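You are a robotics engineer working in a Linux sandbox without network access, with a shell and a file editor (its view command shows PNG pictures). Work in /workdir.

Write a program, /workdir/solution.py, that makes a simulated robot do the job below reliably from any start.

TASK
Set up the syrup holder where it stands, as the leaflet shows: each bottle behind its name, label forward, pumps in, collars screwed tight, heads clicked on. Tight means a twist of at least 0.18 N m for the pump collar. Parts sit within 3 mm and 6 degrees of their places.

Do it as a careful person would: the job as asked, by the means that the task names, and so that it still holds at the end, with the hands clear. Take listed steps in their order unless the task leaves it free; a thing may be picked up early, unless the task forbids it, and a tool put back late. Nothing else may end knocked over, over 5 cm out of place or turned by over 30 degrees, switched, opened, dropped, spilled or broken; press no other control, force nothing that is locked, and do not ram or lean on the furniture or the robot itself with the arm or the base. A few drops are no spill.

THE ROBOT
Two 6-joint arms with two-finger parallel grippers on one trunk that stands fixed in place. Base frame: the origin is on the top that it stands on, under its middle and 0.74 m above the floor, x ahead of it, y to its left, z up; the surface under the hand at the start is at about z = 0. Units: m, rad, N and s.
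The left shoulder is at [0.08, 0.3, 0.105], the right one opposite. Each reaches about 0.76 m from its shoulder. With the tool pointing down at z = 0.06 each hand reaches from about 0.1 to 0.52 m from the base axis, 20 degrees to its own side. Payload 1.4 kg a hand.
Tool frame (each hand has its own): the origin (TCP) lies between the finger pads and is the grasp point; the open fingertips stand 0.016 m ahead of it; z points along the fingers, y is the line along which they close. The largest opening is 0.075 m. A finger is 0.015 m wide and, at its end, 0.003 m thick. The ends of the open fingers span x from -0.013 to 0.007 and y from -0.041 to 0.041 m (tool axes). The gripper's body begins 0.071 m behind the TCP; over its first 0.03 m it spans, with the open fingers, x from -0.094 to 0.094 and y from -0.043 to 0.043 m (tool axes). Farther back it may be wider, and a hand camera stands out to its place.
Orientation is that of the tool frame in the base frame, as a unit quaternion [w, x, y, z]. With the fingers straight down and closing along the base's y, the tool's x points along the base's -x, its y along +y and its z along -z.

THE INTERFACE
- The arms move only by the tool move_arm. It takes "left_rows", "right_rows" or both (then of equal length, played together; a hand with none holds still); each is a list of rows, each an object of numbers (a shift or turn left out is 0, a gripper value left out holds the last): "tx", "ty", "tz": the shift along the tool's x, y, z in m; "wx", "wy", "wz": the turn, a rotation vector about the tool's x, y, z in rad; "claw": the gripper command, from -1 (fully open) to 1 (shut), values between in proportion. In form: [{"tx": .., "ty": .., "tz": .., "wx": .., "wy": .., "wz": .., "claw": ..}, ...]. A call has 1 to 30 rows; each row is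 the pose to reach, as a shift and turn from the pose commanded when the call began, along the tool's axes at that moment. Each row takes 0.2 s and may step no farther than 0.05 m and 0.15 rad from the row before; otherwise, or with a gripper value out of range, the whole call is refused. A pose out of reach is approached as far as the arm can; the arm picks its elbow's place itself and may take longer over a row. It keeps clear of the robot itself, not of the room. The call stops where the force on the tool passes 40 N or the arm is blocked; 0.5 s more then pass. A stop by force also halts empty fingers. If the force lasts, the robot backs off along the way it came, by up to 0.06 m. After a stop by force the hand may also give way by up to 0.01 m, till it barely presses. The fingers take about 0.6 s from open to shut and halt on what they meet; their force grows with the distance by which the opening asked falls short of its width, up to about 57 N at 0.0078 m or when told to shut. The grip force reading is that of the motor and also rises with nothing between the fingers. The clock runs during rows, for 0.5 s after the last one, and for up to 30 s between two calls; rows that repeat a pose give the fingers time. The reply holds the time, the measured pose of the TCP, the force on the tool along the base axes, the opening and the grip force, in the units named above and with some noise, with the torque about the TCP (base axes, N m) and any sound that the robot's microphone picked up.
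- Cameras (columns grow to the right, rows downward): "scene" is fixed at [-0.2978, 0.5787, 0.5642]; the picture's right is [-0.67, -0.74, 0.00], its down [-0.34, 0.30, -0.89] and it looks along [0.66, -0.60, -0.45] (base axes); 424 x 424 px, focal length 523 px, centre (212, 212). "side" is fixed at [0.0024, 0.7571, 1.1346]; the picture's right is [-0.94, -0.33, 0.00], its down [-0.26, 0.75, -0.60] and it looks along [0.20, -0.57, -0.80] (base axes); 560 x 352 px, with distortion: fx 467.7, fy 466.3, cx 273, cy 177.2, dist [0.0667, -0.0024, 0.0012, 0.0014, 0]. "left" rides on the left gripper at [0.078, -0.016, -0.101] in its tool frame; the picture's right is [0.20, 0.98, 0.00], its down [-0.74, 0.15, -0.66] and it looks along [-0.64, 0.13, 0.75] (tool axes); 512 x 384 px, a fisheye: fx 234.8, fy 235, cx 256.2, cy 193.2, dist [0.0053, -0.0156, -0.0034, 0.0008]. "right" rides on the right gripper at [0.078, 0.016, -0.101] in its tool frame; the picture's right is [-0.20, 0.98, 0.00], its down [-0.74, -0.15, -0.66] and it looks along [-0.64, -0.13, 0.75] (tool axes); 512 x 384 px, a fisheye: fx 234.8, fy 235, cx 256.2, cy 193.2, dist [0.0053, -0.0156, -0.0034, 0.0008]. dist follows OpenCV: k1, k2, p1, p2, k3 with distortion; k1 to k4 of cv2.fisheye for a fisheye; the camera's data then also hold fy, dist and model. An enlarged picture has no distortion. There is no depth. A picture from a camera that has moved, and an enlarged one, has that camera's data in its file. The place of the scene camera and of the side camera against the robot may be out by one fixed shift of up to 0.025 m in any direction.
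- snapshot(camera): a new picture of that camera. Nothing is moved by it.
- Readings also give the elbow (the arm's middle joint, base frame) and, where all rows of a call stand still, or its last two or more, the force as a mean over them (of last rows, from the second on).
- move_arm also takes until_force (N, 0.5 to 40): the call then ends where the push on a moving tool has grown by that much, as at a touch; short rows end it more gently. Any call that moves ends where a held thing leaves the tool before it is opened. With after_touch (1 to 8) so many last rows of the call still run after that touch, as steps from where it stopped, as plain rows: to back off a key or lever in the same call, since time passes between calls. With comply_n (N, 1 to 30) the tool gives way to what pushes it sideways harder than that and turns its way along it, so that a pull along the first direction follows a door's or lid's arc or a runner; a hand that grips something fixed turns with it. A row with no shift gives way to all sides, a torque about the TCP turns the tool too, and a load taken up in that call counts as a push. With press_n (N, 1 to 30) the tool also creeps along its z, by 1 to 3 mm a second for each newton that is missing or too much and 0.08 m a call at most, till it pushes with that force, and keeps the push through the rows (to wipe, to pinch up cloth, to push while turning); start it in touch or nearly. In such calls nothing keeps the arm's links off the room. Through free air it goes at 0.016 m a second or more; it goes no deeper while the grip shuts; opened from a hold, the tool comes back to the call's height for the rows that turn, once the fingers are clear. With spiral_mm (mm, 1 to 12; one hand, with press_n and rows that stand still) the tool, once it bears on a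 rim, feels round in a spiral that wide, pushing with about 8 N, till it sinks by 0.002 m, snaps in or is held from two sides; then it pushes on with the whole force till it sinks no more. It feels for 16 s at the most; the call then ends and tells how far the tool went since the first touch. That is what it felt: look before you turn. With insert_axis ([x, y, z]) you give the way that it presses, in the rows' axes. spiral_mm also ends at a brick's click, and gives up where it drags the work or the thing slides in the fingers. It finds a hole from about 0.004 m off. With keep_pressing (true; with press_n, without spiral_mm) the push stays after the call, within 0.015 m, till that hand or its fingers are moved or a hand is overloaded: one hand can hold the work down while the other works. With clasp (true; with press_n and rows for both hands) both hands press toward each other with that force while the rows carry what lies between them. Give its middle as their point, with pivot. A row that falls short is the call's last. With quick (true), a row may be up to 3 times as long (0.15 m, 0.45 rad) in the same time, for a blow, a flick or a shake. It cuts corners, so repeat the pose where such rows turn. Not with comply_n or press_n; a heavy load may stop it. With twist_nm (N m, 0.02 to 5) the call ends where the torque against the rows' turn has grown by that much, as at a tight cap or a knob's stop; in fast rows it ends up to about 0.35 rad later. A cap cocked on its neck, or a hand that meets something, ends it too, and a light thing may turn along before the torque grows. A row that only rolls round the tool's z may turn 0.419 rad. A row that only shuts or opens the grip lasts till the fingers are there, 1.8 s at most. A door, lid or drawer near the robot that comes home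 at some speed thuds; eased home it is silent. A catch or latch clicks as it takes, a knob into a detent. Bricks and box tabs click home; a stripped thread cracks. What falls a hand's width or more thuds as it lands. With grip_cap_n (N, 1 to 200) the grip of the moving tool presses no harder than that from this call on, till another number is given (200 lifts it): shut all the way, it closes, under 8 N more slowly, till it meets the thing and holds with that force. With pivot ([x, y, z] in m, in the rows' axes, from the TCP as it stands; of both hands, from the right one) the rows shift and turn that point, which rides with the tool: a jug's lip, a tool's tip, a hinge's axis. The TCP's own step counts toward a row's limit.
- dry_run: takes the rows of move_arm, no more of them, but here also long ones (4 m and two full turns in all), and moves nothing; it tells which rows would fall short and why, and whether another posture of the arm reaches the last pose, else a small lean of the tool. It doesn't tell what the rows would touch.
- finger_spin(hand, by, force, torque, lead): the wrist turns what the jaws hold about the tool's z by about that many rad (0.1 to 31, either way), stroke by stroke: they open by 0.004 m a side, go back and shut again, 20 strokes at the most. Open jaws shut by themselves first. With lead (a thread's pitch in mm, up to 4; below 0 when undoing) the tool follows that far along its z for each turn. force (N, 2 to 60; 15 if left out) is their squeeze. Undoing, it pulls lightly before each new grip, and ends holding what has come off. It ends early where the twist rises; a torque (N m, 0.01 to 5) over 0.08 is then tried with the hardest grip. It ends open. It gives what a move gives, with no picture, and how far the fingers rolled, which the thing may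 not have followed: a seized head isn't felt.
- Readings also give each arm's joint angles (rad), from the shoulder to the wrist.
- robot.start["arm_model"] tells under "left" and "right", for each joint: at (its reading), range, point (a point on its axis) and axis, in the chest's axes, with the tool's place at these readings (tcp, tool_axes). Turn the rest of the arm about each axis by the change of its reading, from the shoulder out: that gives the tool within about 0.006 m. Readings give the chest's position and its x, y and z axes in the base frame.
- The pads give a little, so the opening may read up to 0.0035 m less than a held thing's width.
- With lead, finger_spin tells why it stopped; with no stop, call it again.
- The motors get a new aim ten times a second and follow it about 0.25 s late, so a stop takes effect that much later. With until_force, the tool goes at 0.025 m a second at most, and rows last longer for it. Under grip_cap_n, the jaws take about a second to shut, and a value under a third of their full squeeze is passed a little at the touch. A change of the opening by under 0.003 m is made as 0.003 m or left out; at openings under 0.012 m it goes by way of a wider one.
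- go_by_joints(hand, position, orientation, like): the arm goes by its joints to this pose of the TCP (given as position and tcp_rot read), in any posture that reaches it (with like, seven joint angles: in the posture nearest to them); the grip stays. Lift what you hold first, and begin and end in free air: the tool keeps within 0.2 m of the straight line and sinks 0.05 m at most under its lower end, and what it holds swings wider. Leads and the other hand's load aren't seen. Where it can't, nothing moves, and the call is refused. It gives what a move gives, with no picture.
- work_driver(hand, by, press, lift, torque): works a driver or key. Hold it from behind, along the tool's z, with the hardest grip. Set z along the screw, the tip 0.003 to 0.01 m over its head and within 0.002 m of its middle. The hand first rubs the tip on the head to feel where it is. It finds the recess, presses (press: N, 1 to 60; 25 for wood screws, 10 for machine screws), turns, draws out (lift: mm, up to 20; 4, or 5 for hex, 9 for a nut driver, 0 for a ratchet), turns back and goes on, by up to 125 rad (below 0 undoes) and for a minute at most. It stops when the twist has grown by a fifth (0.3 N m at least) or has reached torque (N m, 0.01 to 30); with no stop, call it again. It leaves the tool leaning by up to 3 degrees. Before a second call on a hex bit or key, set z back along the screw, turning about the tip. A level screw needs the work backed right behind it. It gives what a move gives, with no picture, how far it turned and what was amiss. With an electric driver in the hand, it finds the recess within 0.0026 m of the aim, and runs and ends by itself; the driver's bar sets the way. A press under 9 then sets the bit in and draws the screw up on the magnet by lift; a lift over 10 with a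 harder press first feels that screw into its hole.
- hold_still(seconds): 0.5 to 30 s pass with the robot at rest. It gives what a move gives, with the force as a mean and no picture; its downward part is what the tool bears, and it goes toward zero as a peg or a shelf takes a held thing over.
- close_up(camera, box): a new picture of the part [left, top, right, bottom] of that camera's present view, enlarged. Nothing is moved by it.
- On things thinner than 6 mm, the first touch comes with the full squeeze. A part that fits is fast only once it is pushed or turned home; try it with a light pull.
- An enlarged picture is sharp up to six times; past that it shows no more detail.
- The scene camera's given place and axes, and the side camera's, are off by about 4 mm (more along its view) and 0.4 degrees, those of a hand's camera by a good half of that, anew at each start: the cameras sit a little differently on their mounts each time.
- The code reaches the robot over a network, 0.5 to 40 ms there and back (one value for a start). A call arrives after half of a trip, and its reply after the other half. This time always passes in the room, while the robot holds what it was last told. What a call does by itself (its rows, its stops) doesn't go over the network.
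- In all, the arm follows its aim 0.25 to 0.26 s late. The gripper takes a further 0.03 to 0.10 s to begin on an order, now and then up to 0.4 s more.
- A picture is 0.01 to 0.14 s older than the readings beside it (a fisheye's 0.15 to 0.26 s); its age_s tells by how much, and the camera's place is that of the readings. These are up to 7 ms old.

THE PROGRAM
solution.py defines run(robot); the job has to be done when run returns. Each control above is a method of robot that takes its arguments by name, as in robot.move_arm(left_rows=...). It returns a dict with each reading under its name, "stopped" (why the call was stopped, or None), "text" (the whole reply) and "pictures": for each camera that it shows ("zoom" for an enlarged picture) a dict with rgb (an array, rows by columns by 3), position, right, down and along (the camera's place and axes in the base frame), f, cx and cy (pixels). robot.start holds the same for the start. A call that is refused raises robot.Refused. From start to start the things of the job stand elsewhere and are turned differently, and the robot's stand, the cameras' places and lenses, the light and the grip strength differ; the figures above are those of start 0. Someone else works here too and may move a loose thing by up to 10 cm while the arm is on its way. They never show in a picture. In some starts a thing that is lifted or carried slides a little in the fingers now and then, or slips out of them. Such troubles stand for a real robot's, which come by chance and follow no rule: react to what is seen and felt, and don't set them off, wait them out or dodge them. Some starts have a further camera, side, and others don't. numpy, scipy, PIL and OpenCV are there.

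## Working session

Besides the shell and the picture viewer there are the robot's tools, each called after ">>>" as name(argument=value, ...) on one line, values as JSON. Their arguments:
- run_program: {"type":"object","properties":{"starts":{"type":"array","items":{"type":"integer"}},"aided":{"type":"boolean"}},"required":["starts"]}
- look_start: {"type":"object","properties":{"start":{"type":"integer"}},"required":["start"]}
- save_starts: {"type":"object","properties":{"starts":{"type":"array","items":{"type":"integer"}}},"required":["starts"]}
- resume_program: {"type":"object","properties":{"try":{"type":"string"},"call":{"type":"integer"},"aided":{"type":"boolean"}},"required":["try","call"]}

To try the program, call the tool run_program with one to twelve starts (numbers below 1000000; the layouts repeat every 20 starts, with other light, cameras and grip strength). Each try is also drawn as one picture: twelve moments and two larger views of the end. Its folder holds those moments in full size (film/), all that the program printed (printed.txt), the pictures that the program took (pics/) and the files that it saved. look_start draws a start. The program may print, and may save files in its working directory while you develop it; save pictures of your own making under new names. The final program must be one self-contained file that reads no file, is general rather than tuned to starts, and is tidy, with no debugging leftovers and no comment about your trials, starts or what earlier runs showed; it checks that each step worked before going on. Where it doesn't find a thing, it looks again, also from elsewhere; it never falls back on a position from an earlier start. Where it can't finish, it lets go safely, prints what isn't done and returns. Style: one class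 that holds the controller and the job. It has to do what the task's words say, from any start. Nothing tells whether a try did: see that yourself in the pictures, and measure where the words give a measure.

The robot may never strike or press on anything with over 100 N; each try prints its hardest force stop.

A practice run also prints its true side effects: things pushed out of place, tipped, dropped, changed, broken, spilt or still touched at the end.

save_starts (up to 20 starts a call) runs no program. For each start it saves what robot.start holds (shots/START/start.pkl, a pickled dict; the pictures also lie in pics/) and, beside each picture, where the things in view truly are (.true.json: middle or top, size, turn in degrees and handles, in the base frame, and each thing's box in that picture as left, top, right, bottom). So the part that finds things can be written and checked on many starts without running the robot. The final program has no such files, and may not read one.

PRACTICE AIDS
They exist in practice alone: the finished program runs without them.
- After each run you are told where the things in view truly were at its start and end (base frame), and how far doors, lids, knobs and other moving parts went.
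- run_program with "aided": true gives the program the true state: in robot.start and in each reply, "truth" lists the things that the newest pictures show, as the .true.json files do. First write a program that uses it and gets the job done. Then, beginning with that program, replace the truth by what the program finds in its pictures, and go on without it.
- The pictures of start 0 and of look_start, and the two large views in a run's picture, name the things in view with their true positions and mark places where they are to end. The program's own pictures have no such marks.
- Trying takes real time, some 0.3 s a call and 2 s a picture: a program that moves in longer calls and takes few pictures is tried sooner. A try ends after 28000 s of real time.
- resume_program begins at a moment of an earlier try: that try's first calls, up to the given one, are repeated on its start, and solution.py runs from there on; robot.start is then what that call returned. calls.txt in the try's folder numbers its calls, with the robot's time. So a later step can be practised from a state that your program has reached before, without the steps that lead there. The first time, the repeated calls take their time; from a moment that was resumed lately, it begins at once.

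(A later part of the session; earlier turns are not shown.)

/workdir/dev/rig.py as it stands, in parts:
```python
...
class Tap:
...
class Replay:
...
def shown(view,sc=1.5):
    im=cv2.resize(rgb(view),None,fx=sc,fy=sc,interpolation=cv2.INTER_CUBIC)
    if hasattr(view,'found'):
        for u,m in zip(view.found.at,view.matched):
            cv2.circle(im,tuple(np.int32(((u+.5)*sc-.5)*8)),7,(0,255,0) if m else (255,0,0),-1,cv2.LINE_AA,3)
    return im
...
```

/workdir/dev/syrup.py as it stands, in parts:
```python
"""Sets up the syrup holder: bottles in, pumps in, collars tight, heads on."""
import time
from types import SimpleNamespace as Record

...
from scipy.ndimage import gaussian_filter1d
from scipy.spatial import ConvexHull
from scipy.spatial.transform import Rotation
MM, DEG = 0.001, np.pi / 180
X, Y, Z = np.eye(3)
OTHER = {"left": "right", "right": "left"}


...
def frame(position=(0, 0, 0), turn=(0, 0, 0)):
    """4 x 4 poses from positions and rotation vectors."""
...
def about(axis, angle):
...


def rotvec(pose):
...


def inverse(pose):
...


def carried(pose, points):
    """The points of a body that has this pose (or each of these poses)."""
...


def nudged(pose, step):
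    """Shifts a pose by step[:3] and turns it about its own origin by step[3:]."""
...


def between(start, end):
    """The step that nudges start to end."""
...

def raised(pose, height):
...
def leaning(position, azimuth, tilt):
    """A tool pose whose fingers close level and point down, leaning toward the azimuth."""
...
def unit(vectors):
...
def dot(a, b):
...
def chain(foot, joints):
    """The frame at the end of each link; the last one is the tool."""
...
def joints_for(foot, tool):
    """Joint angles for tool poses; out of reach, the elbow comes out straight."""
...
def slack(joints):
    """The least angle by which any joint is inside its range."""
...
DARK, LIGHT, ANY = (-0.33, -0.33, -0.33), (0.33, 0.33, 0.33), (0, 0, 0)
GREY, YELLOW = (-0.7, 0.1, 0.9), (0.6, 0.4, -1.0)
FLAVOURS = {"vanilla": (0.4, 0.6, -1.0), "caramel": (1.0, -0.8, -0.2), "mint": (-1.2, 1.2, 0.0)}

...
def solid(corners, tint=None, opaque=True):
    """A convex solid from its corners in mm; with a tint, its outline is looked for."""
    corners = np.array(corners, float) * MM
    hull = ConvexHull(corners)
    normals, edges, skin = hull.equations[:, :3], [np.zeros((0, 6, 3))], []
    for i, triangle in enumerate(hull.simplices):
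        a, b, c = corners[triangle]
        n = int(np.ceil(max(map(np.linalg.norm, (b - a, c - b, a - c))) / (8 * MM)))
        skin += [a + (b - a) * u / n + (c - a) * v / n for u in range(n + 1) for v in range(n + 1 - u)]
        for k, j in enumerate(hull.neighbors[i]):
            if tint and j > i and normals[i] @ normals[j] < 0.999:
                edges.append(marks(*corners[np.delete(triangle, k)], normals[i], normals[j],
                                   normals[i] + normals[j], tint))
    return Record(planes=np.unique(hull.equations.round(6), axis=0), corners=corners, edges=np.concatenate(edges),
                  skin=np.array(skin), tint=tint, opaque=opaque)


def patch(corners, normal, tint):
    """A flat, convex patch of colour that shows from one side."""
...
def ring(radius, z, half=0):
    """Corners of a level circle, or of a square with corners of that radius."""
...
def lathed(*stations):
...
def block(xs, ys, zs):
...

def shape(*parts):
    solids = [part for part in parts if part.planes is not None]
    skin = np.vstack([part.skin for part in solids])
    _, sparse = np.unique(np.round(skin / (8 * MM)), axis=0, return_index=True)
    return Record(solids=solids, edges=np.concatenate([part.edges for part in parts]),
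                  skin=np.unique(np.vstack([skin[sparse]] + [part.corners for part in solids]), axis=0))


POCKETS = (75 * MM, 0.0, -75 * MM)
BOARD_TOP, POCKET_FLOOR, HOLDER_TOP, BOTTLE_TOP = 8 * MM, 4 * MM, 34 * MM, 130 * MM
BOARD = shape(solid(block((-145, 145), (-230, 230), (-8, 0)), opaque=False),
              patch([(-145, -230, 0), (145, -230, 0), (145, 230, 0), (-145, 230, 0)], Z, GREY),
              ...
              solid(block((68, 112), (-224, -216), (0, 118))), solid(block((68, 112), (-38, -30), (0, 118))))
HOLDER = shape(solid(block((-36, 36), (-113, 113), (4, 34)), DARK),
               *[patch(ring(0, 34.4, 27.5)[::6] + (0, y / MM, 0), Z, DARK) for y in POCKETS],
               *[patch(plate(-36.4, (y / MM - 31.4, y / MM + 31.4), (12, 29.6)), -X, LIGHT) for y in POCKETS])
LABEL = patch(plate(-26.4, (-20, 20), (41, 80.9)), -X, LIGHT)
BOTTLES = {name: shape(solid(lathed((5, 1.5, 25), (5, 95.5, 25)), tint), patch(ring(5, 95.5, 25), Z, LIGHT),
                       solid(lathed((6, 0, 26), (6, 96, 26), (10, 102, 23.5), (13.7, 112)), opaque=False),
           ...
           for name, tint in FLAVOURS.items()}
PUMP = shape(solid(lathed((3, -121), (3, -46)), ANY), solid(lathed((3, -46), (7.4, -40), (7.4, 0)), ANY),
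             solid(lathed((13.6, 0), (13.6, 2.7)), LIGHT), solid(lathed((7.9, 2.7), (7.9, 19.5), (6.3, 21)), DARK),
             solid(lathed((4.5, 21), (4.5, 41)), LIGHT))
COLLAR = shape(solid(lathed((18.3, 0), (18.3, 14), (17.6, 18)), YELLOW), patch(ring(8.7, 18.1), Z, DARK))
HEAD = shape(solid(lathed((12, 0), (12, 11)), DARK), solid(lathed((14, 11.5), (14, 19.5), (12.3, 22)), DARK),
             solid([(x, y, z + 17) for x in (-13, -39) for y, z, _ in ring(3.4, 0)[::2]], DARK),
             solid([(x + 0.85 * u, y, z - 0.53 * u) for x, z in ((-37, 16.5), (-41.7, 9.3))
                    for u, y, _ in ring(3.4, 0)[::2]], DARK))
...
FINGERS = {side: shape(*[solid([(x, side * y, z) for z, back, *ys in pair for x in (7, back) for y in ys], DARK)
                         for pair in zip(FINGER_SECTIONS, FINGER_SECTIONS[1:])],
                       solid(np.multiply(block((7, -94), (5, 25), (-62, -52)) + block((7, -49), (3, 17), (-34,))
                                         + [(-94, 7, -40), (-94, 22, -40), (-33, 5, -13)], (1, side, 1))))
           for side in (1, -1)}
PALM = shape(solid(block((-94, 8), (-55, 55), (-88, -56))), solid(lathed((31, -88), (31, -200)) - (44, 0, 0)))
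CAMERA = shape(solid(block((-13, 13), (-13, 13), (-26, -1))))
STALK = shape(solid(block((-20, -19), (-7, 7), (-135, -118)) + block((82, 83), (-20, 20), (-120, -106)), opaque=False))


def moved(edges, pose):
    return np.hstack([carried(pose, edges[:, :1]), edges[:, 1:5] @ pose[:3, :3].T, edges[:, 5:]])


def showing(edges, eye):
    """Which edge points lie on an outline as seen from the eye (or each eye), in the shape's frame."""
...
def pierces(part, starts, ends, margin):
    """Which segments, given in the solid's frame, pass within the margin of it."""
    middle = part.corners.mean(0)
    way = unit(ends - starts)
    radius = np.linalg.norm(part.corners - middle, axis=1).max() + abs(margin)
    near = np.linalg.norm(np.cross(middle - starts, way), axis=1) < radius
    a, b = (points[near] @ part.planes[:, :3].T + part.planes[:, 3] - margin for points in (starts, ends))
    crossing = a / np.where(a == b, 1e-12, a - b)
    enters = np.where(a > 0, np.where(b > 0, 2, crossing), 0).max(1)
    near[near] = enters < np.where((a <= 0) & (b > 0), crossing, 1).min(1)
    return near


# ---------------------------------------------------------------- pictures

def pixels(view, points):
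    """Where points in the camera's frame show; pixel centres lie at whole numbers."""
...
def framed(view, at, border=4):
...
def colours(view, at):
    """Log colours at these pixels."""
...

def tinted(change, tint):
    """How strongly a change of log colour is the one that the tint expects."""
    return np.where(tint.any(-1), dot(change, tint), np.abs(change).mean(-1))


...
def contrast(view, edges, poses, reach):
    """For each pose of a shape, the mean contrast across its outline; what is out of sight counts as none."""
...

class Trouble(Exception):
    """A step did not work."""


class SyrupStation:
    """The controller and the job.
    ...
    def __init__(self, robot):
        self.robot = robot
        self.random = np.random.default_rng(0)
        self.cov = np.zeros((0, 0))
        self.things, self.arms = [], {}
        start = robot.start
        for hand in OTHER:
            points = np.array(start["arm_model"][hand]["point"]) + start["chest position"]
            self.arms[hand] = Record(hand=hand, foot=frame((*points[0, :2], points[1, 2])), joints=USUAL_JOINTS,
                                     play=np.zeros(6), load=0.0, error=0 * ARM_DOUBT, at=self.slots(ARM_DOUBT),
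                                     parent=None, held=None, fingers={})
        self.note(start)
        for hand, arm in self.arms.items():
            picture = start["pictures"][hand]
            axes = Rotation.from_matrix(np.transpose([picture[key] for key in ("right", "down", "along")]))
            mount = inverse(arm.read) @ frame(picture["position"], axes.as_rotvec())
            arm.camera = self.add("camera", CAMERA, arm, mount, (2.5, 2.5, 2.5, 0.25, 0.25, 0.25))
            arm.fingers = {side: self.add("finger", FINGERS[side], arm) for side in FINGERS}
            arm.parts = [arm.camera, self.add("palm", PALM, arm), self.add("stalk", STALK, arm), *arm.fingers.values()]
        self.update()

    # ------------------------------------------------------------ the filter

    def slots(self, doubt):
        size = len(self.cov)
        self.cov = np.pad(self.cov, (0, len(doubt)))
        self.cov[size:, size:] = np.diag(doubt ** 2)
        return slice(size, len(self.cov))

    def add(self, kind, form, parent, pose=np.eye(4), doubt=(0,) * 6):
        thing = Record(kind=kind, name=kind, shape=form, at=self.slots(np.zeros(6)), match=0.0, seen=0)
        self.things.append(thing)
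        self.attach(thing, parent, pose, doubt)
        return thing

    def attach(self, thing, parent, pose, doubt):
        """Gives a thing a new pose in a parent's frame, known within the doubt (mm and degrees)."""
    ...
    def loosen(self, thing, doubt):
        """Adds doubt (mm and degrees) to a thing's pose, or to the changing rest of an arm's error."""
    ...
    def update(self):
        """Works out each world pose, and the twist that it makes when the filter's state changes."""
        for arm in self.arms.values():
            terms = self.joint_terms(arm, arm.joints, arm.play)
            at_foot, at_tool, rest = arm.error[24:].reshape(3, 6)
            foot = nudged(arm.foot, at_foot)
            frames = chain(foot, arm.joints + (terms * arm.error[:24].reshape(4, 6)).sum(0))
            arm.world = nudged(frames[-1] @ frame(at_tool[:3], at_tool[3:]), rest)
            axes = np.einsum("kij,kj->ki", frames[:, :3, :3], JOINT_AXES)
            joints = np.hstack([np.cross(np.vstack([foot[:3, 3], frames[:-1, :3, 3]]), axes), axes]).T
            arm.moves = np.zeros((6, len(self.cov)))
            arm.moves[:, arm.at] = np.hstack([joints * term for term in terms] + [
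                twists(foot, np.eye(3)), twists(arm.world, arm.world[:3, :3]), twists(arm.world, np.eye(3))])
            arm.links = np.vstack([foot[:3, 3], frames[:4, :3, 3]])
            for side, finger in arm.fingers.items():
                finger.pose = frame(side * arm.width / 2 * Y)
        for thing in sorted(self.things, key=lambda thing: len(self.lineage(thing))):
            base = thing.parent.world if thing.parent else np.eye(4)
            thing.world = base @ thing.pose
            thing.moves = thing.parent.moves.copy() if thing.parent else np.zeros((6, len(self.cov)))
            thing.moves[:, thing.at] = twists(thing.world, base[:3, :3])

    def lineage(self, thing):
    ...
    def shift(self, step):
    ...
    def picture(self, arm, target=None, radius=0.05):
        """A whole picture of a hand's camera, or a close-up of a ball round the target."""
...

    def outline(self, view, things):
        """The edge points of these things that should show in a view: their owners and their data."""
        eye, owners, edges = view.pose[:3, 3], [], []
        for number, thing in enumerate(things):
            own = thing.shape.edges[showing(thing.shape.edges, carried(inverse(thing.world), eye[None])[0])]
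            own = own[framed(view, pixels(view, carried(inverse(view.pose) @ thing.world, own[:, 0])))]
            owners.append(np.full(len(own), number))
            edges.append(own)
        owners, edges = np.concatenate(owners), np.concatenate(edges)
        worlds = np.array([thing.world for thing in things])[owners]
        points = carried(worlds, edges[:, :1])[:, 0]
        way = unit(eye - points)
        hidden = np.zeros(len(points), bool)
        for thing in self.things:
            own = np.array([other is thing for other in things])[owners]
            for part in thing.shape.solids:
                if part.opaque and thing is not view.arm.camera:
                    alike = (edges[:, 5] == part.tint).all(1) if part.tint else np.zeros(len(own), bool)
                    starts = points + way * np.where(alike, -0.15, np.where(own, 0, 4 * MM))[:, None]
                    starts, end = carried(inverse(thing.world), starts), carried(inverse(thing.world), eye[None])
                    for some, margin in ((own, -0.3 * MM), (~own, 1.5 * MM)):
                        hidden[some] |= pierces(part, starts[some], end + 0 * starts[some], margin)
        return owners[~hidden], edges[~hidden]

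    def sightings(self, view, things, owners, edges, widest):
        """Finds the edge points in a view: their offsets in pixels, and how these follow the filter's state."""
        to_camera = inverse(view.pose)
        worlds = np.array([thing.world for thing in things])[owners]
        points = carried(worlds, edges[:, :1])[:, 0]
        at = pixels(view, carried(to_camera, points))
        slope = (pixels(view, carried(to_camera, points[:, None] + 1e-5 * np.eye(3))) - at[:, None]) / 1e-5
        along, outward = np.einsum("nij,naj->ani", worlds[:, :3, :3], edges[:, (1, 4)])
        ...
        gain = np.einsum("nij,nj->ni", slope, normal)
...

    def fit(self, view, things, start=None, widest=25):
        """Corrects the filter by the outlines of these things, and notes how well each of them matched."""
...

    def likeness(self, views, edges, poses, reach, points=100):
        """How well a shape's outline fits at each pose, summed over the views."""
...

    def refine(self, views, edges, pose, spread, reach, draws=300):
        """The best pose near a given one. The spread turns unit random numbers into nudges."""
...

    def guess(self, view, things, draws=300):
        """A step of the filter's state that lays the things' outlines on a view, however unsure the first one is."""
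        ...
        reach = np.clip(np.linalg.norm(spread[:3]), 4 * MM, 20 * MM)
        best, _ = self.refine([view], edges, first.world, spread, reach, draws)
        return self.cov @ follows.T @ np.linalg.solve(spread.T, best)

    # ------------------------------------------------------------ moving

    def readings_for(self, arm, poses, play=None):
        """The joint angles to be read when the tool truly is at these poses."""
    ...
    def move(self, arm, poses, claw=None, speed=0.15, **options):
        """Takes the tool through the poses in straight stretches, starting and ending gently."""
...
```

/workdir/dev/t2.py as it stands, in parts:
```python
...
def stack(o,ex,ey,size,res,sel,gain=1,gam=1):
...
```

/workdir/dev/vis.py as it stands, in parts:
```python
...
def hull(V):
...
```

View /workdir/pics/m.png

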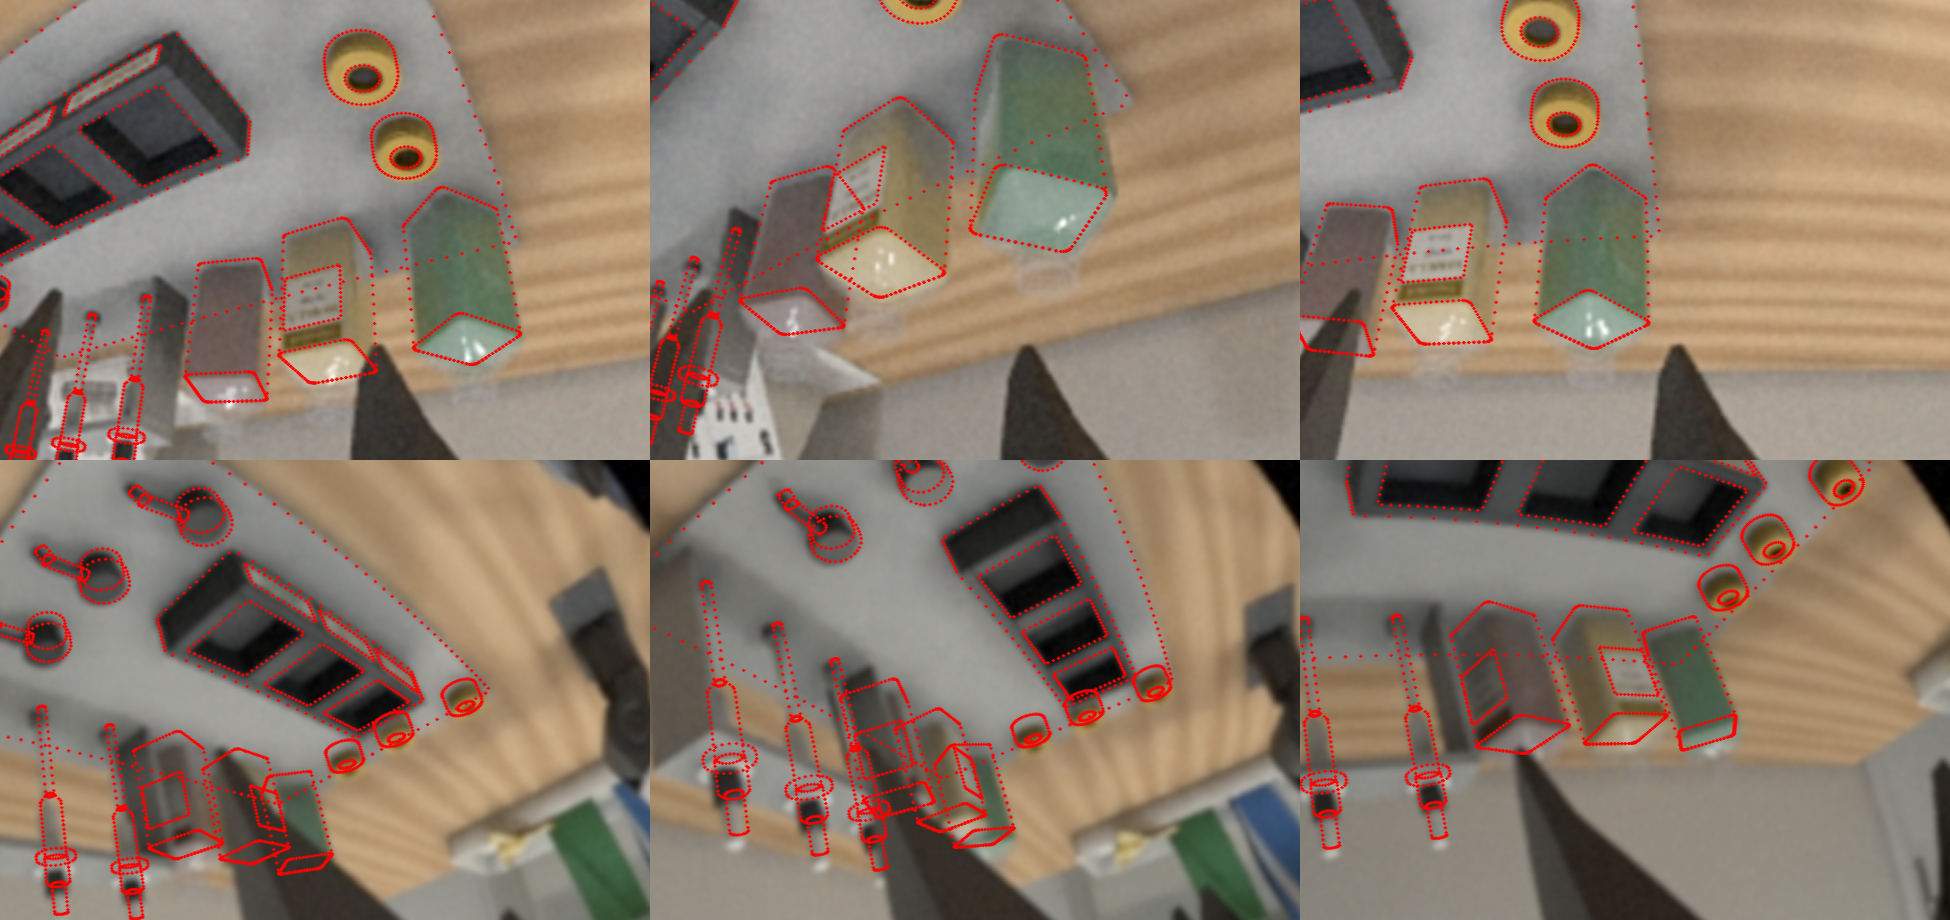

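```bash
cd /workdir/dev; python3 - <<'E'
s=open('syrup.py').read()
def rep(a,b,cnt=1):
    global s
    assert s.count(a)>=1,a
    s=s.replace(a,b) if cnt==0 else s.replace(a,b,cnt)
def span(a,b,new):
    global s
    i=s.index(a); j=s.index(b,i); s=s[:i]+new+s[j:]
rep('import time\n','import itertools\nimport time\n')
rep('from scipy.spatial import ConvexHull','from scipy.spatial import ConvexHull, cKDTree')
rep('OTHER = {"left": "right", "right": "left"}','OTHER = {"left": "right", "right": "left"}\nSIDE = {"left": 1, "right": -1}')
rep('''FLAVOURS = {"vanilla": (0.4, 0.6, -1.0), "caramel": (1.0, -0.8, -0.2), "mint": (-1.2, 1.2, 0.0)}''',
'''# Log red and log blue over green of each syrup, against grey; its name is printed in the same hue.
FLAVOURS = {"vanilla": (0.09, -0.21), "caramel": (0.11, -0.035), "mint": (-0.14, -0.15)}''')
rep('''    return Record(planes=np.unique(hull.equations.round(6), axis=0), corners=corners, edges=np.concatenate(edges),
                  skin=np.array(skin), tint=tint, opaque=opaque)''','''    return Record(planes=np.unique(hull.equations.round(6), axis=0), corners=corners, edges=np.concatenate(edges),
                  middle=corners.mean(0), radius=np.linalg.norm(corners - corners.mean(0), axis=1).max(),
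                  skin=np.array(skin), tint=tint, opaque=opaque)''')
rep('''    middle = part.corners.mean(0)
    way = unit(ends - starts)
    radius = np.linalg.norm(part.corners - middle, axis=1).max() + abs(margin)
    near = np.linalg.norm(np.cross(middle - starts, way), axis=1) < radius
''','''    near = np.linalg.norm(np.cross(part.middle - starts, unit(ends - starts)), axis=1) < part.radius + abs(margin)
''')
span('def shape(*parts):','POCKETS = ','''def shape(*parts):
    solids = [part for part in parts if part.planes is not None]
    skin = np.vstack([part.corners for part in solids] + [part.skin for part in solids])
    cells = np.where(np.arange(len(skin)) < sum(len(part.corners) for part in solids), 4 * MM, 8 * MM)
    _, sparse = np.unique(np.c_[np.round(skin / cells[:, None]), cells], axis=0, return_index=True)
    return Record(solids=solids, edges=np.concatenate([part.edges for part in parts]), skin=skin[sparse])


''')
span('BOARD = shape(','HOLDER = shape(','''RACK_HOLES = [(90 * MM, y * MM, 126 * MM) for y in (-62, -127, -192)]
BOARD = shape(solid(block((-145, 145), (-230, 230), (-8, 0)), opaque=False),
              patch([(-145, -230, 0), (145, -230, 0), (145, 230, 0), (-145, 230, 0)], Z, GREY))
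RACK = shape(solid(block((68, 112), (-224, -30), (118, 126))), solid(block((68, 112), (-224, -216), (0, 118))),
             solid(block((68, 112), (-38, -30), (0, 118))))
LEAFLET_ROOM = shape(solid(block((160, 400), (-700, -90), (-8, 280)), opaque=False))
ROOM = shape(*[solid(lathed((75, 0), (75, 150)) + (80, side * 300, 0), opaque=False) for side in (1, -1)],
             *[solid(block((-100, 700), (side * 520, side * 900), (0, 200)), opaque=False) for side in (1, -1)],
             solid(lathed((70, 0), (70, 700)), opaque=False))
''')
span('BOTTLES = {','PUMP = shape','''BOTTLE = shape(solid(lathed((5, 1.5, 25), (5, 95.5, 25)), ANY), patch(ring(5, 95.5, 25), Z, LIGHT),
               solid(lathed((6, 0, 26), (6, 96, 26), (10, 102, 23.5), (13.7, 112)), opaque=False),
               solid(lathed((13.7, 112), (13.7, 130)), opaque=False))
LABELLED_BOTTLE = Record(solids=BOTTLE.solids, skin=BOTTLE.skin, edges=np.concatenate([BOTTLE.edges, LABEL.edges]))
''')
rep('''def tinted(change, tint):''','''def hues(colour):
    return colour[..., ::2] - colour[..., 1:2]


def tinted(change, tint):''')
rep('''        thing = Record(kind=kind, name=kind, shape=form, at=self.slots(np.zeros(6)), match=0.0, seen=0)''',
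'''        thing = Record(kind=kind, name=kind, shape=form, at=self.slots(np.zeros(6)), match=0.0, seen=0, lost=False)''')
rep('''            arm.links = np.vstack([foot[:3, 3], frames[:4, :3, 3]])\n''','')
# outline: split off the occlusion test
span('    def outline(self, view, things):','    def sightings(','''    def outline(self, view, things):
        """The edge points of these things that should show in a view: their owners and their data."""
        eye, owners, edges = view.pose[:3, 3], [], []
        for number, thing in enumerate(things):
            own = moved(thing.shape.edges, thing.world)
            visible = showing(own, eye) & framed(view, pixels(view, carried(inverse(view.pose), own[:, 0])))
            owners.append(np.full(visible.sum(), number))
            edges.append(thing.shape.edges[visible])
        owners, edges = np.concatenate(owners), np.concatenate(edges)
        points = carried(np.array([thing.world for thing in things])[owners], edges[:, :1])[:, 0]
        way = unit(eye - points)
        hidden = np.zeros(len(points), bool)
        for thing in self.things:
            own = np.array([other is thing for other in things])[owners]
            for part in thing.shape.solids:
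                if part.opaque and not thing.lost and thing is not view.arm.camera:
                    alike = (edges[:, 5] == (DARK if part.tint == DARK else np.nan)).all(1)
                    starts = points + way * np.where(alike, -0.15, np.where(own, 0, 4 * MM))[:, None]
                    starts, end = carried(inverse(thing.world), starts), carried(inverse(thing.world), eye[None])
                    for some, margin in ((own, -0.3 * MM), (~own, 1.5 * MM)):
                        hidden[some] |= pierces(part, starts[some], end + 0 * starts[some], margin)
        return owners[~hidden], edges[~hidden]

''')
span('    def fit(self','    def likeness(','''    def fit(self, view, things, start=None, widest=25, least=0.0):
        """Corrects the filter by the things' outlines, unless less than the least share of them matches."""
        size = len(self.cov)
        prior = np.pad(self.cov, (0, len(things)))
        prior[size:, size:] = 0.5 ** 2 * np.eye(len(things))  # each outline may show swollen or shrunk
        total = np.pad(np.zeros(size) if start is None else start, (0, len(things)))
        self.shift(total)
        for stage in range(5):
            view.pose = view.arm.camera.world
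            if stage % 2 == 0:
                owners, edges = self.outline(view, things)
            if not len(owners):
                break
            seen = self.sightings(view, things, owners, edges, widest * 0.45 ** stage)
            rows = np.hstack([seen.rows, np.eye(len(things))[owners]])
            wanted = seen.offset + seen.rows @ total[:size]
            before = total
            for scale in (0.8, 0.55, 0.4):
                weight = seen.weight / (1 + ((wanted - rows @ total) / (scale * seen.window + seen.noise)) ** 2) ** 2
                after = np.linalg.solve(np.eye(len(prior)) + prior @ (rows.T * weight) @ rows, prior)
                total = after @ (rows.T @ (weight * wanted))
            self.shift(total - before)
        matched = np.zeros(0, bool)
        if len(owners):
            matched = (seen.strength > 0.02) & (abs(wanted - rows @ total) < 2.5 * seen.noise)
            view.found, view.matched = seen, matched
        for number, thing in enumerate(things):
            thing.seen = np.sum(owners == number)
            thing.match = matched[owners == number].sum() / max(thing.seen, 1)
        good = matched.sum() > least * len(matched)
        if good:
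            self.cov = (after + after.T)[:size, :size] / 2
        else:
            self.shift(-total)
        view.pose = view.arm.camera.world
        return good

''')
rep('''    # ------------------------------------------------------------ moving
''','''    def look(self, arm, target=None, radius=0.06, unsure=()):
        """Takes a picture and corrects the filter by it. Unsure things are searched for near their places."""
        view = self.picture(arm, target, radius)
        known = [thing for thing in self.things if len(thing.shape.edges) and not thing.lost]
        sure = [thing for thing in known if not any(thing is other for other in unsure)]
        for thing in self.things:
            if thing.parent is self.board and thing.kind != "rack":
                self.loosen(thing, (0.1, 0.1, 0.03, 0.01, 0.01, 0.1))
        view.good = self.fit(view, sure, least=0.5)
        if not view.good and target is None:
            self.loosen(arm, (3, 3, 3, 1, 1, 1))
            start = self.guess(view, [self.holder] + [thing for thing in sure if self.standing(thing)])
            view.good = self.fit(view, sure, start, widest=8, least=0.35)
        for thing in unsure:
            if len(self.outline(view, [thing])[0]) > 25:
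                self.fit(view, [thing], self.guess(view, [thing], 150), widest=8, least=0.3)
            else:
                thing.seen = 0
        view.beside_holder = inverse(self.holder.world) @ view.pose
        if view.good and target is not None:
            self.read_names(view)
            for bottle in self.bottles:
                self.read_label(view, bottle)
        return view

    def standing(self, thing):
        return self.lineage(thing)[-1] is self.board

    def read_names(self, view):
        """Gathers the hue of the print on each of the holder's name plates."""
        eye = carried(inverse(self.holder.world), view.pose[None, :3, 3])[0]
        spots = np.array([[(-36.4 * MM, y + u, z) for u in np.linspace(-0.026, 0.026, 40) for z in (0.019, 0.022)]
                          for y in POCKETS])
        at = pixels(view, carried(inverse(view.pose) @ self.holder.world, spots))
        if framed(view, at).all() and unit(eye - spots[1, 0])[0] < -0.15 and self.holder.match > 0.6:
            self.names += hues(colours(view, at)).mean(1) @ unit(np.array(list(FLAVOURS.values()))).T

    def read_label(self, view, bottle):
        """Gathers for each face of a bottle whether a label shows on it; turns the bottle's frame to the label."""
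        if bottle.lost or bottle.seen < 25 or bottle.match < 0.4:
            return
        for face in range(4):
            ghost = Record(shape=LABEL, world=bottle.world @ about(Z, face * np.pi / 2))
            _, edges = self.outline(view, [ghost])
            if len(edges) > 0.4 * len(LABEL.edges):
                bottle.faces[face] += np.clip(contrast(view, edges, ghost.world[None], 2 * MM)[0] - 0.15, -0.2, 0.3)
        face = np.argmax(bottle.faces)
        bottle.pose, bottle.faces = bottle.pose @ about(Z, face * np.pi / 2), np.roll(bottle.faces, -face)
        bottle.shape = LABELLED_BOTTLE if bottle.faces[0] > 0.1 else BOTTLE
        self.update()

    def painted(self, view, flavour):
        """A view in which only what has this syrup's colour is light."""
        spots = np.stack(np.meshgrid(np.linspace(-0.14, 0.14, 15), np.linspace(-0.22, 0.22, 21), 0), -1).reshape(-1, 3)
        at = pixels(view, carried(inverse(view.pose) @ self.board.world, spots))
        grey = np.median(hues(colours(view, at))[framed(view, at)], axis=0)
        off = (cv2.GaussianBlur(hues(view.image), (0, 0), 1) - grey - FLAVOURS[flavour]) / (0.05, 0.08)
        return Record(**{**vars(view), "image": np.dstack([np.exp(-dot(off, off)).astype(np.float32)] * 3)})

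    def find(self, thing, views):
        """Searches the views for the board, or for a loose thing on or beside it."""
        for view in views:
            view.pose = self.holder.world @ view.beside_holder
        spots = np.stack(np.meshgrid(np.arange(-0.24, 0.24, 0.008), np.arange(-0.34, 0.34, 0.008), 0), -1).reshape(-1, 3)
        edges, coarse_views = thing.shape.edges, views
        if thing is self.board:
            poses, turns, coarse = self.holder.world @ frame(spots / 1.5), np.arange(-20, 21, 4), edges
        else:
            spots[:, 2] = -BOARD_TOP * (abs(spots[:, :2]) > (0.145, 0.23)).any(1)
            poses, turns = self.board.world @ frame(spots), np.arange(0, 360, 10)
            others = [other for other in self.obstacles(thing) if other is not self.board]
            poses = poses[gaps(raised(poses, 16 * MM)[:, None, :3, 3], others) > GRIPS[thing.kind].radius - 3 * MM]
            coarse = np.concatenate([part.edges for part in thing.shape.solids[:2]])
        if thing.kind == "bottle":
            coarse_views, coarse[:, 5] = [self.painted(view, thing.name) for view in views], LIGHT
        scores = self.likeness(coarse_views, coarse, poses, 7 * MM, 30)
        poses = poses[np.argmax(scores)] @ about(Z, turns * DEG)
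        pose = poses[np.argmax(self.likeness(views, edges, poses, 4 * MM))]
        spread = np.diag([4 * MM, 4 * MM, 0, 0, 0, 12 * DEG])[:, (0, 1, 5)]
        pose = nudged(pose, spread @ self.refine(views, edges, pose, spread, 5 * MM, 120)[0])
        thing.lost = scores.max() < 0.15 * len(views)
        if thing is self.board:
            world = self.holder.world
            self.shift(self.step_to(self.holder, inverse(pose) @ world))
        else:
            self.attach(thing, self.board, inverse(self.board.world) @ pose, (4, 4, 0.2, 0.1, 0.1, GRIPS[thing.kind].turn))

    def step_to(self, thing, pose):
        """The likeliest step of the filter's state that gives a thing this pose in its parent's frame."""
        own = self.cov[thing.at, thing.at] + 1e-12 * np.eye(6)
        return self.cov[:, thing.at] @ np.linalg.solve(own, between(thing.pose, pose) * (1, 1, 0, 0, 0, 1))

    # ------------------------------------------------------------ planning

    def obstacles(self, *but):
        return [thing for thing in self.things if not thing.lost and not any(thing is other for other in but)
                and (thing.kind == "room" or self.standing(thing))]

    def cloud(self, arm, poses, width, load=None):
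        """Points on the hand, the forearm and a load (shape and pose in the tool), for each tool pose."""
        parts = [(part.shape, part.pose) for part in arm.parts[:3]] + ([load] if load else [])
        parts += [(form, frame(side * width / 2 * Y)) for side, form in FINGERS.items()]
        hand = np.vstack([carried(pose, form.skin) for form, pose in parts])
        return np.hstack([carried(poses, hand), carried(chain(arm.foot, joints_for(arm.foot, poses))[:, 2], FOREARM)])

    def load(self, arm):
        return arm.held and (arm.held.shape, arm.held.pose)

    def room_for(self, arm, poses, width, load=None, but=()):
        """How near the arm comes to anything at each pose; the other arm counts as somewhat nearer than it is."""
        points = self.cloud(arm, poses, width, load)
        other = self.arms[OTHER[arm.hand]]
        tree = cKDTree(self.cloud(other, other.world[None], other.width, self.load(other))[0, ::3])
        apart = tree.query(points[:, ::3], distance_upper_bound=0.08)[0].min(1) - 0.02
        return np.minimum(np.minimum(gaps(points, self.obstacles(*but)), apart), points[..., 2].min(1))

    def reaches(self, arm, poses):
        return slack(self.readings_for(arm, poses))

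    def route(self, arm, start, goal, width, load=None, upright=False, margin=0.02, tries=150):
        """Poses from start to goal that keep clear of everything, or None."""
        ends = np.array([start, goal])
        end_room = self.room_for(arm, ends, width, load)
        for attempt in range(tries):
            shares = ([], [0, 1], [0], [1])[attempt] if attempt < 4 else np.sort(self.random.random(attempt % 2 + 1))
            joints = joints_for(arm.foot, ends)
            stops = chain(arm.foot, joints[0] + np.outer([0, *shares, 1], joints[1] - joints[0]))[:, -1]
            if upright:
                stops[:, :3, :3] = about(Z, rotvec(stops @ inverse(start))[:, 2])[:, :3, :3] @ start[:3, :3]
            wander = self.random.standard_normal((len(shares), 6)) * (0.06, 0.06, 0.03, 0, 0, 0.3) * (attempt > 3)
            stops[1:-1] = raised(nudged(stops[1:-1], wander), 0.015 if upright else 0.05)
            if not upright and attempt % 4 > 1:
                stops[1:-1] = stops[1:-1] @ about(Y, -0.3)
            joints = joints_for(arm.foot, np.array([start, *stops[1:-1], goal]))
            if slack(joints[1:-1]).min(initial=1) < 0.1:
                continue
            path = chain(arm.foot, np.vstack([np.linspace(a, b, int(abs(b - a).max() / 0.04) + 2)[1:]
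                                              for a, b in zip(joints, joints[1:])]))[:, -1]
            if upright and ((path @ inverse(start))[:, 2, 2] < np.cos(8 * DEG)).any():
                continue
            travel = np.linalg.norm(between(ends[:, None], path) * (1, 1, 1, 0.1, 0.1, 0.1), axis=-1)
            needed = np.minimum(margin, (end_room[:, None] - 2 * MM + 0.15 * travel).min(0))
            if self.reaches(arm, path).min() > 0.01 and all(
                    (self.room_for(arm, path[k::4], width, load) > needed[k::4]).all() for k in range(min(4, len(path)))):
                return path
        return None

    # ------------------------------------------------------------ moving
''')
rep('''# ---------------------------------------------------------------- pictures
''','''def gaps(points, things):
    """For each row of points, the least distance to any of these things, up to 0.05 m."""
    least = np.full(len(points), 0.05)
    low, high = points.min(1) - 0.05, points.max(1) + 0.05
    for thing in things:
        for part in thing.shape.solids:
            corners = carried(thing.world, part.corners)
            rows = np.nonzero(((corners.max(0) > low) & (corners.min(0) < high)).all(1))[0]
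            which, k = np.nonzero(((points[rows] > corners.min(0) - 0.05) & (points[rows] < corners.max(0) + 0.05)).all(2))
            local = carried(inverse(thing.world), points[rows[which], k])
            np.minimum.at(least, rows[which], (local @ part.planes[:, :3].T + part.planes[:, 3]).max(1))
    return least


# ---------------------------------------------------------------- pictures
''')
rep('''def moved(edges, pose):''','''FOREARM = MM * lathed(*[(40, z) for z in range(-280, 41, 40)])[::3]
# The point between the pads that goes on a thing's axis. For each kind: the radius where it is held,
# the height of that place, the tool's tilts, and how far off its turn may be when first found.
PINCH = frame((-2 * MM, 0, 11 * MM))
GRIPS = {"bottle": Record(radius=13.7 * MM, height=122 * MM, tilts=(10, 18, 26, 34, 42), turn=15),
         "pump": Record(radius=7.9 * MM, height=14.5 * MM, tilts=(30, 36, 42, 48), turn=0),
         "collar": Record(radius=18.3 * MM, height=11.5 * MM, tilts=(5, 12, 19, 26), turn=0),
         "head": Record(radius=14 * MM, height=15 * MM, tilts=(12, 19, 26, 33), turn=15)}


def moved(edges, pose):''')
rep('''opaque=False))


FOREARM''','''opaque=False))
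FOREARM''')
rep('''*arm.fingers.values()]
        self.update()
''','''*arm.fingers.values()]
        self.add("room", ROOM, None)
        self.board = self.add("board", BOARD, None, frame((0.33, 0, BOARD_TOP)), (50, 70, 1, 0.1, 0.1, 8))
        self.holder = self.add("holder", HOLDER, self.board, np.eye(4), (50, 50, 0.3, 0.1, 0.1, 5))
        self.rack = self.add("rack", RACK, self.board)
        self.add("rack", LEAFLET_ROOM, self.board)
        self.pumps = [self.add("pump", PUMP, self.rack, frame(hole), (1, 1, 0.3, 0.5, 0.5, 0)) for hole in RACK_HOLES]
        self.bottles, self.collars, self.heads = ([self.add(kind, form, self.board) for _ in POCKETS] for kind, form
                                                  in (("bottle", BOTTLE), ("collar", COLLAR), ("head", HEAD)))
        for bottle, flavour in zip(self.bottles, FLAVOURS):
            bottle.name, bottle.faces = flavour, np.zeros(4)
        for thing in self.things[self.things.index(self.board):]:
            thing.lost = True
        self.names = np.zeros((3, 3))
''')
open('syrup.py','w').write(s)
E
python3 -c "
import time;t=time.time()
from syrup import *
print(time.time()-t,[len(f.skin) for f in (FINGERS[1],PALM,CAMERA,STALK,BOTTLE,PUMP,COLLAR,HEAD)],len(FOREARM),[len(p.planes) for p in BOTTLE.solids+PUMP.solids+HEAD.solids])"
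```

```text
5.192590236663818 [283, 1088, 90, 166, 540, 224, 122, 162] 72 [26, 74, 26, 26, 50, 26, 50, 26, 26, 50, 14, 14]
```

```bash
cd /workdir/dev; cat > ed.py <<'E'
class Ed:
    def __init__(s,f='/workdir/dev/syrup.py'): s.f=f; s.s=open(f).read()
    def rep(s,a,b,all=False):
        assert s.s.count(a)>=1,('missing',a)
        assert all or s.s.count(a)==1,('many',a)
        s.s=s.s.replace(a,b)
    def span(s,a,b,new):
        i=s.s.index(a); j=s.s.index(b,i+1) if b else len(s.s); s.s=s.s[:i]+new+s.s[j:]
    def method(s,name,new):
        import re
        i=s.s.index('    def '+name+'('); m=re.compile(r'^(    def |    # ---|def )',re.M).search(s.s,i+5)
        j=m.start() if m else len(s.s); s.s=s.s[:i]+(new.strip('\n')+'\n\n' if new.strip() else '')+s.s[j:]
    def save(s): open(s.f,'w').write(s.s); compile(s.s,s.f,'exec')
E
python3 - <<'E'
from ed import Ed
e=Ed()
e.rep('''    normals, edges, skin = hull.equations[:, :3], [np.zeros((0, 6, 3))], []
''','''    normals, edges, skin = hull.equations[:, :3], [np.zeros((0, 6, 3))], []
    radius = np.linalg.norm(corners - corners.mean(0), axis=1).max()
''')
e.rep("(b - a, c - b, a - c))) / (8 * MM)))","(b - a, c - b, a - c))) / max(8 * MM, radius / 4)))")
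e.rep('''                  middle=corners.mean(0), radius=np.linalg.norm(corners - corners.mean(0), axis=1).max(),
                  skin=np.array(skin), tint=tint, opaque=opaque)''','''                  middle=corners.mean(0), radius=radius, skin=np.array(skin), tint=tint, opaque=opaque)''')
e.rep('''Record(kind=kind, name=kind, shape=form, at=self.slots(np.zeros(6)), match''','''Record(at=self.slots(np.zeros(6)), kind=kind, name=kind, shape=form, match''')
e.rep('''class Trouble(Exception):
    """A step did not work."""


''','')
e.rep("not any(thing is other for other in but)\n                and","thing not in but\n                and")
e.rep("def guess(self, view, thing","def guess(self, view, thing") if False else None
e.rep("def guess(self, view, things, draws=300):","def guess(self, view, things):")
e.rep("first.world, spread, reach, draws)","first.world, spread, reach, int(0.04 / MM * reach / MM * MM * 1000 / 1000 * 1000) // 1000 or 200)")
e.rep("int(0.04 / MM * reach / MM * MM * 1000 / 1000 * 1000) // 1000 or 200","round(40 * reach / MM)")
e.method('look','''
    def look(self, arm, target=None, radius=0.06, unsure=()):
        """Takes a picture and corrects the filter by it. Unsure things are searched for near their places."""
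        view, other = self.picture(arm, target, radius), self.arms[OTHER[arm.hand]]
        self.fit(view, list(arm.fingers.values()), least=0.4)
        for thing in self.things:
            thing.seen = 0
            if thing.parent is self.board and thing.kind != "rack":
                self.loosen(thing, (0.1, 0.1, 0.03, 0.01, 0.01, 0.1))
        sure = [thing for thing in self.things if len(thing.shape.edges) and not thing.lost and thing not in unsure
                and (thing.kind != "finger" or thing.parent is other and other.held)]
        view.good = bool(sure) and self.fit(view, sure, least=0.45)
        standing = [thing for thing in sure if self.standing(thing)]
        if standing and not view.good and target is None:
            self.loosen(arm, (3, 3, 3, 1, 1, 1))
            view.good = self.fit(view, sure, self.guess(view, standing), widest=8, least=0.35)
        for thing in unsure:
            if len(self.outline(view, [thing])[0]) > 25:
                view.good |= self.fit(view, [thing], self.guess(view, [thing]), widest=8, least=0.35)
        view.beside_holder = inverse(self.holder.world) @ view.pose
        if view.good and target is not None:
            self.read_names(view)
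            for bottle in self.bottles:
                self.read_label(view, bottle)
        return view
''')
e.rep('''        for thing in self.things[self.things.index(self.board):]:
            thing.lost = True
''','''        for thing in self.things:
            thing.lost = self.standing(thing) and thing is not self.holder
''')
e.rep('''            world = self.holder.world
            self.shift(self.step_to(self.holder, inverse(pose) @ world))
''','''            self.shift(self.step_to(self.holder, inverse(pose) @ self.holder.world))
            for part in self.things:
                if part.kind in ("rack", "pump"):
                    part.lost = thing.lost
''')
e.s+='''
    def go(self, arm, goal, claw=None):
        """Goes to a pose by a free way."""
        path = self.route(arm, arm.world, goal, claw or arm.width, self.load(arm), bool(arm.held in self.bottles))
        if path is None or not self.move(arm, path, claw):
            raise RuntimeError(f"the {arm.hand} hand found no free way")

    # ------------------------------------------------------------ the job

    def viewpoint(self, arm, number):
        (x, y, z, azimuth, tilt), side = VIEWPOINTS[number], SIDE[arm.hand]
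        return leaning((x, side * y, z), side * azimuth * DEG, tilt * DEG)

    def rise(self):
        """Lifts both hands out from between whatever stands near them."""
        for arm in self.arms.values():
            x, y, _ = arm.world[:3, 3]
            self.move(arm, [leaning((x - 0.005, y, 0.155), 0, 8 * DEG), leaning((x - 0.03, y, 0.2), 0, 22 * DEG),
                            self.viewpoint(arm, 0)])

    def survey(self):
        """Looks over the table from several places, finds what is lost, and then looks at it closely."""
        views = []
        for arm in self.arms.values():
            for number in (0, 1, 2, 0):
                self.go(arm, self.viewpoint(arm, number))
                views.append(self.look(arm, unsure=[self.holder]))
        views = [view for view in views if view.good]
        for thing in (self.board, *self.collars, *self.bottles, *self.heads):
            if thing.lost:
                self.find(thing, views)
        for arm in self.arms.values():
            for number in (1, 2, 0):
                self.go(arm, self.viewpoint(arm, number))
                self.look(arm)
                self.look(arm, self.holder.world[:3, 3], 0.13)
                self.look(arm, np.mean([bottle.world[:3, 3] for bottle in self.bottles], 0) + 0.06 * Z, 0.13, self.bottles)
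'''
e.rep('''

def moved(edges, pose):''','''
# Places from which the left hand sees the table (x, y, z, azimuth, tilt); the right hand's are mirrored.
VIEWPOINTS = ((0.21, 0.22, 0.225, -45, 28), (0.34, 0.25, 0.225, -55, 30), (0.225, 0.10, 0.235, -20, 34))


def moved(edges, pose):''')
e.save()
E
cat >> rig.py <<'E'
def true_things(truth_list):
    out=[]
    for t in truth_list:
        n=t['name']
        if 'centre' not in t or 'yaw' not in t: continue
        c=np.array(t['centre']); yaw=(t['yaw']+90)*DEG
        if 'bottle' in n: out.append((n.split()[0],frame(c-.065*Z,yaw*Z)))
        elif 'collar' in n: out.append(('collar',frame(c-.009*Z)))
        elif 'pump head' in n: out.append(('head',frame(c-.011*Z,yaw*Z)@frame((.0155,0,0))))
        elif n=='syrup pump': out.append(('pump',frame(c+.04*Z)))
        elif 'holder' in n: out.append(('holder',frame(c-.017*Z,yaw*Z)))
        elif 'drying board' in n: out.append(('board',frame((c[0],c[1],.008),yaw*Z)))
    return out
def errors(s,truth,kinds=None):
    """estimate minus truth, relative to the holder"""
    T=true_things(truth); H=[p for n,p in T if n=='holder']
    if not H: return 'no holder in truth'
    out=[]
    for t in s.things:
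        c=[p for n,p in T if n==t.name]
        if not c or t is s.holder or (kinds and t.kind not in kinds): continue
        w=H[0]@inverse(s.holder.world)@t.world; p=min(c,key=lambda p:np.linalg.norm(p[:3,3]-w[:3,3])); d=between(p,w)
        out.append('%s%s(%.0f %.0f%s)'%(t.name[:3],'LOST' if t.lost else '',d[0]/MM,d[1]/MM,'' if t.kind in('collar','pump') else ' %.0f°'%(d[5]/DEG)))
    return ' '.join(out)
class Dev(SyrupStation):
    loud=False; keep=False
    def look(s,arm,target=None,radius=.06,unsure=()):
        t=time.time(); v=super().look(arm,target,radius,unsure)
        if s.loud: print('  look',s.robot.n,arm.hand[0],'W' if target is None else 'Z','ok' if v.good else 'BAD',' '.join('%s %d:%.2f'%(x.name[:3],x.seen,x.match) for x in s.things if x.seen>=15),'%.1fs'%(time.time()-t))
        if s.keep:
            import cv2; cv2.imwrite('v%03d.jpg'%s.robot.n,shown(v,1.3)[:,:,::-1])
        return v
E
python3 - <<'E'
s=open('/workdir/dev/rig.py').read()
s=s.replace('''    if hasattr(view,'found'):
        for u,m in zip(view.found.at,view.matched):
''','''    for f,mm in getattr(view,'fits',[]):
        for u,m in zip(f,mm):
''')
s=s.replace('''    loud=False; keep=False
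''','''    loud=False; keep=False
    def fit(s,view,*a,**k):
        view.found=None; g=super().fit(view,*a,**k)
        if view.found is not None: view.fits=getattr(view,'fits',[])+[(view.found.at,view.matched&g)]
        return g
''')
open('/workdir/dev/rig.py','w').write(s)
E
cat > /workdir/solution.py <<'E'
import sys; sys.path.insert(0,'/workdir/dev')
from rig import *
def run(robot):
    r=Tap(robot); s=Dev(r); s.keep=True
    try:
        s.rise(); s.survey()
        print(errors(s,robot.start['truth'])); print([b.faces.round(1).tolist() for b in s.bottles], s.names.round(2).tolist())
    except Exception: traceback.print_exc()
    finally: r.save()
E
python3 -c "
import time;t=time.time()
from rig import *
print(time.time()-t,[len(f.skin) for f in (FINGERS[1],PALM,CAMERA,STALK,BOTTLE,PUMP,COLLAR,HEAD)])
r=Replay('../runs/008_start20'); s=Dev(r); a=s.arms['left']
t=time.time(); p=s.route(a,s.viewpoint(a,0),s.viewpoint(a,1),.075); print(len(p),time.time()-t)
for h,a in s.arms.items():
  print([ (s.room_for(a,s.viewpoint(a,k)[None],.075), s.reaches(a,s.viewpoint(a,k))) for k in range(3)])
"
```

```text
0.8861427307128906 [240, 633, 90, 116, 438, 223, 122, 162]
13 0.01880621910095215
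[(array([0.05]), np.float64(0.13032993940832482)), (array([0.05]), np.float64(0.16880973571098168)), (array([0.05]), np.float64(0.26788308083057966))]
[(array([0.05]), np.float64(0.13032993940832482)), (array([0.05]), np.float64(0.16880973571098168)), (array([0.05]), np.float64(0.26788308083057966))]
```

```bash
cd /workdir; sed -i 's/s.keep=True/s.keep=True; s.loud=True/' solution.py
```

```text
(no output)
```

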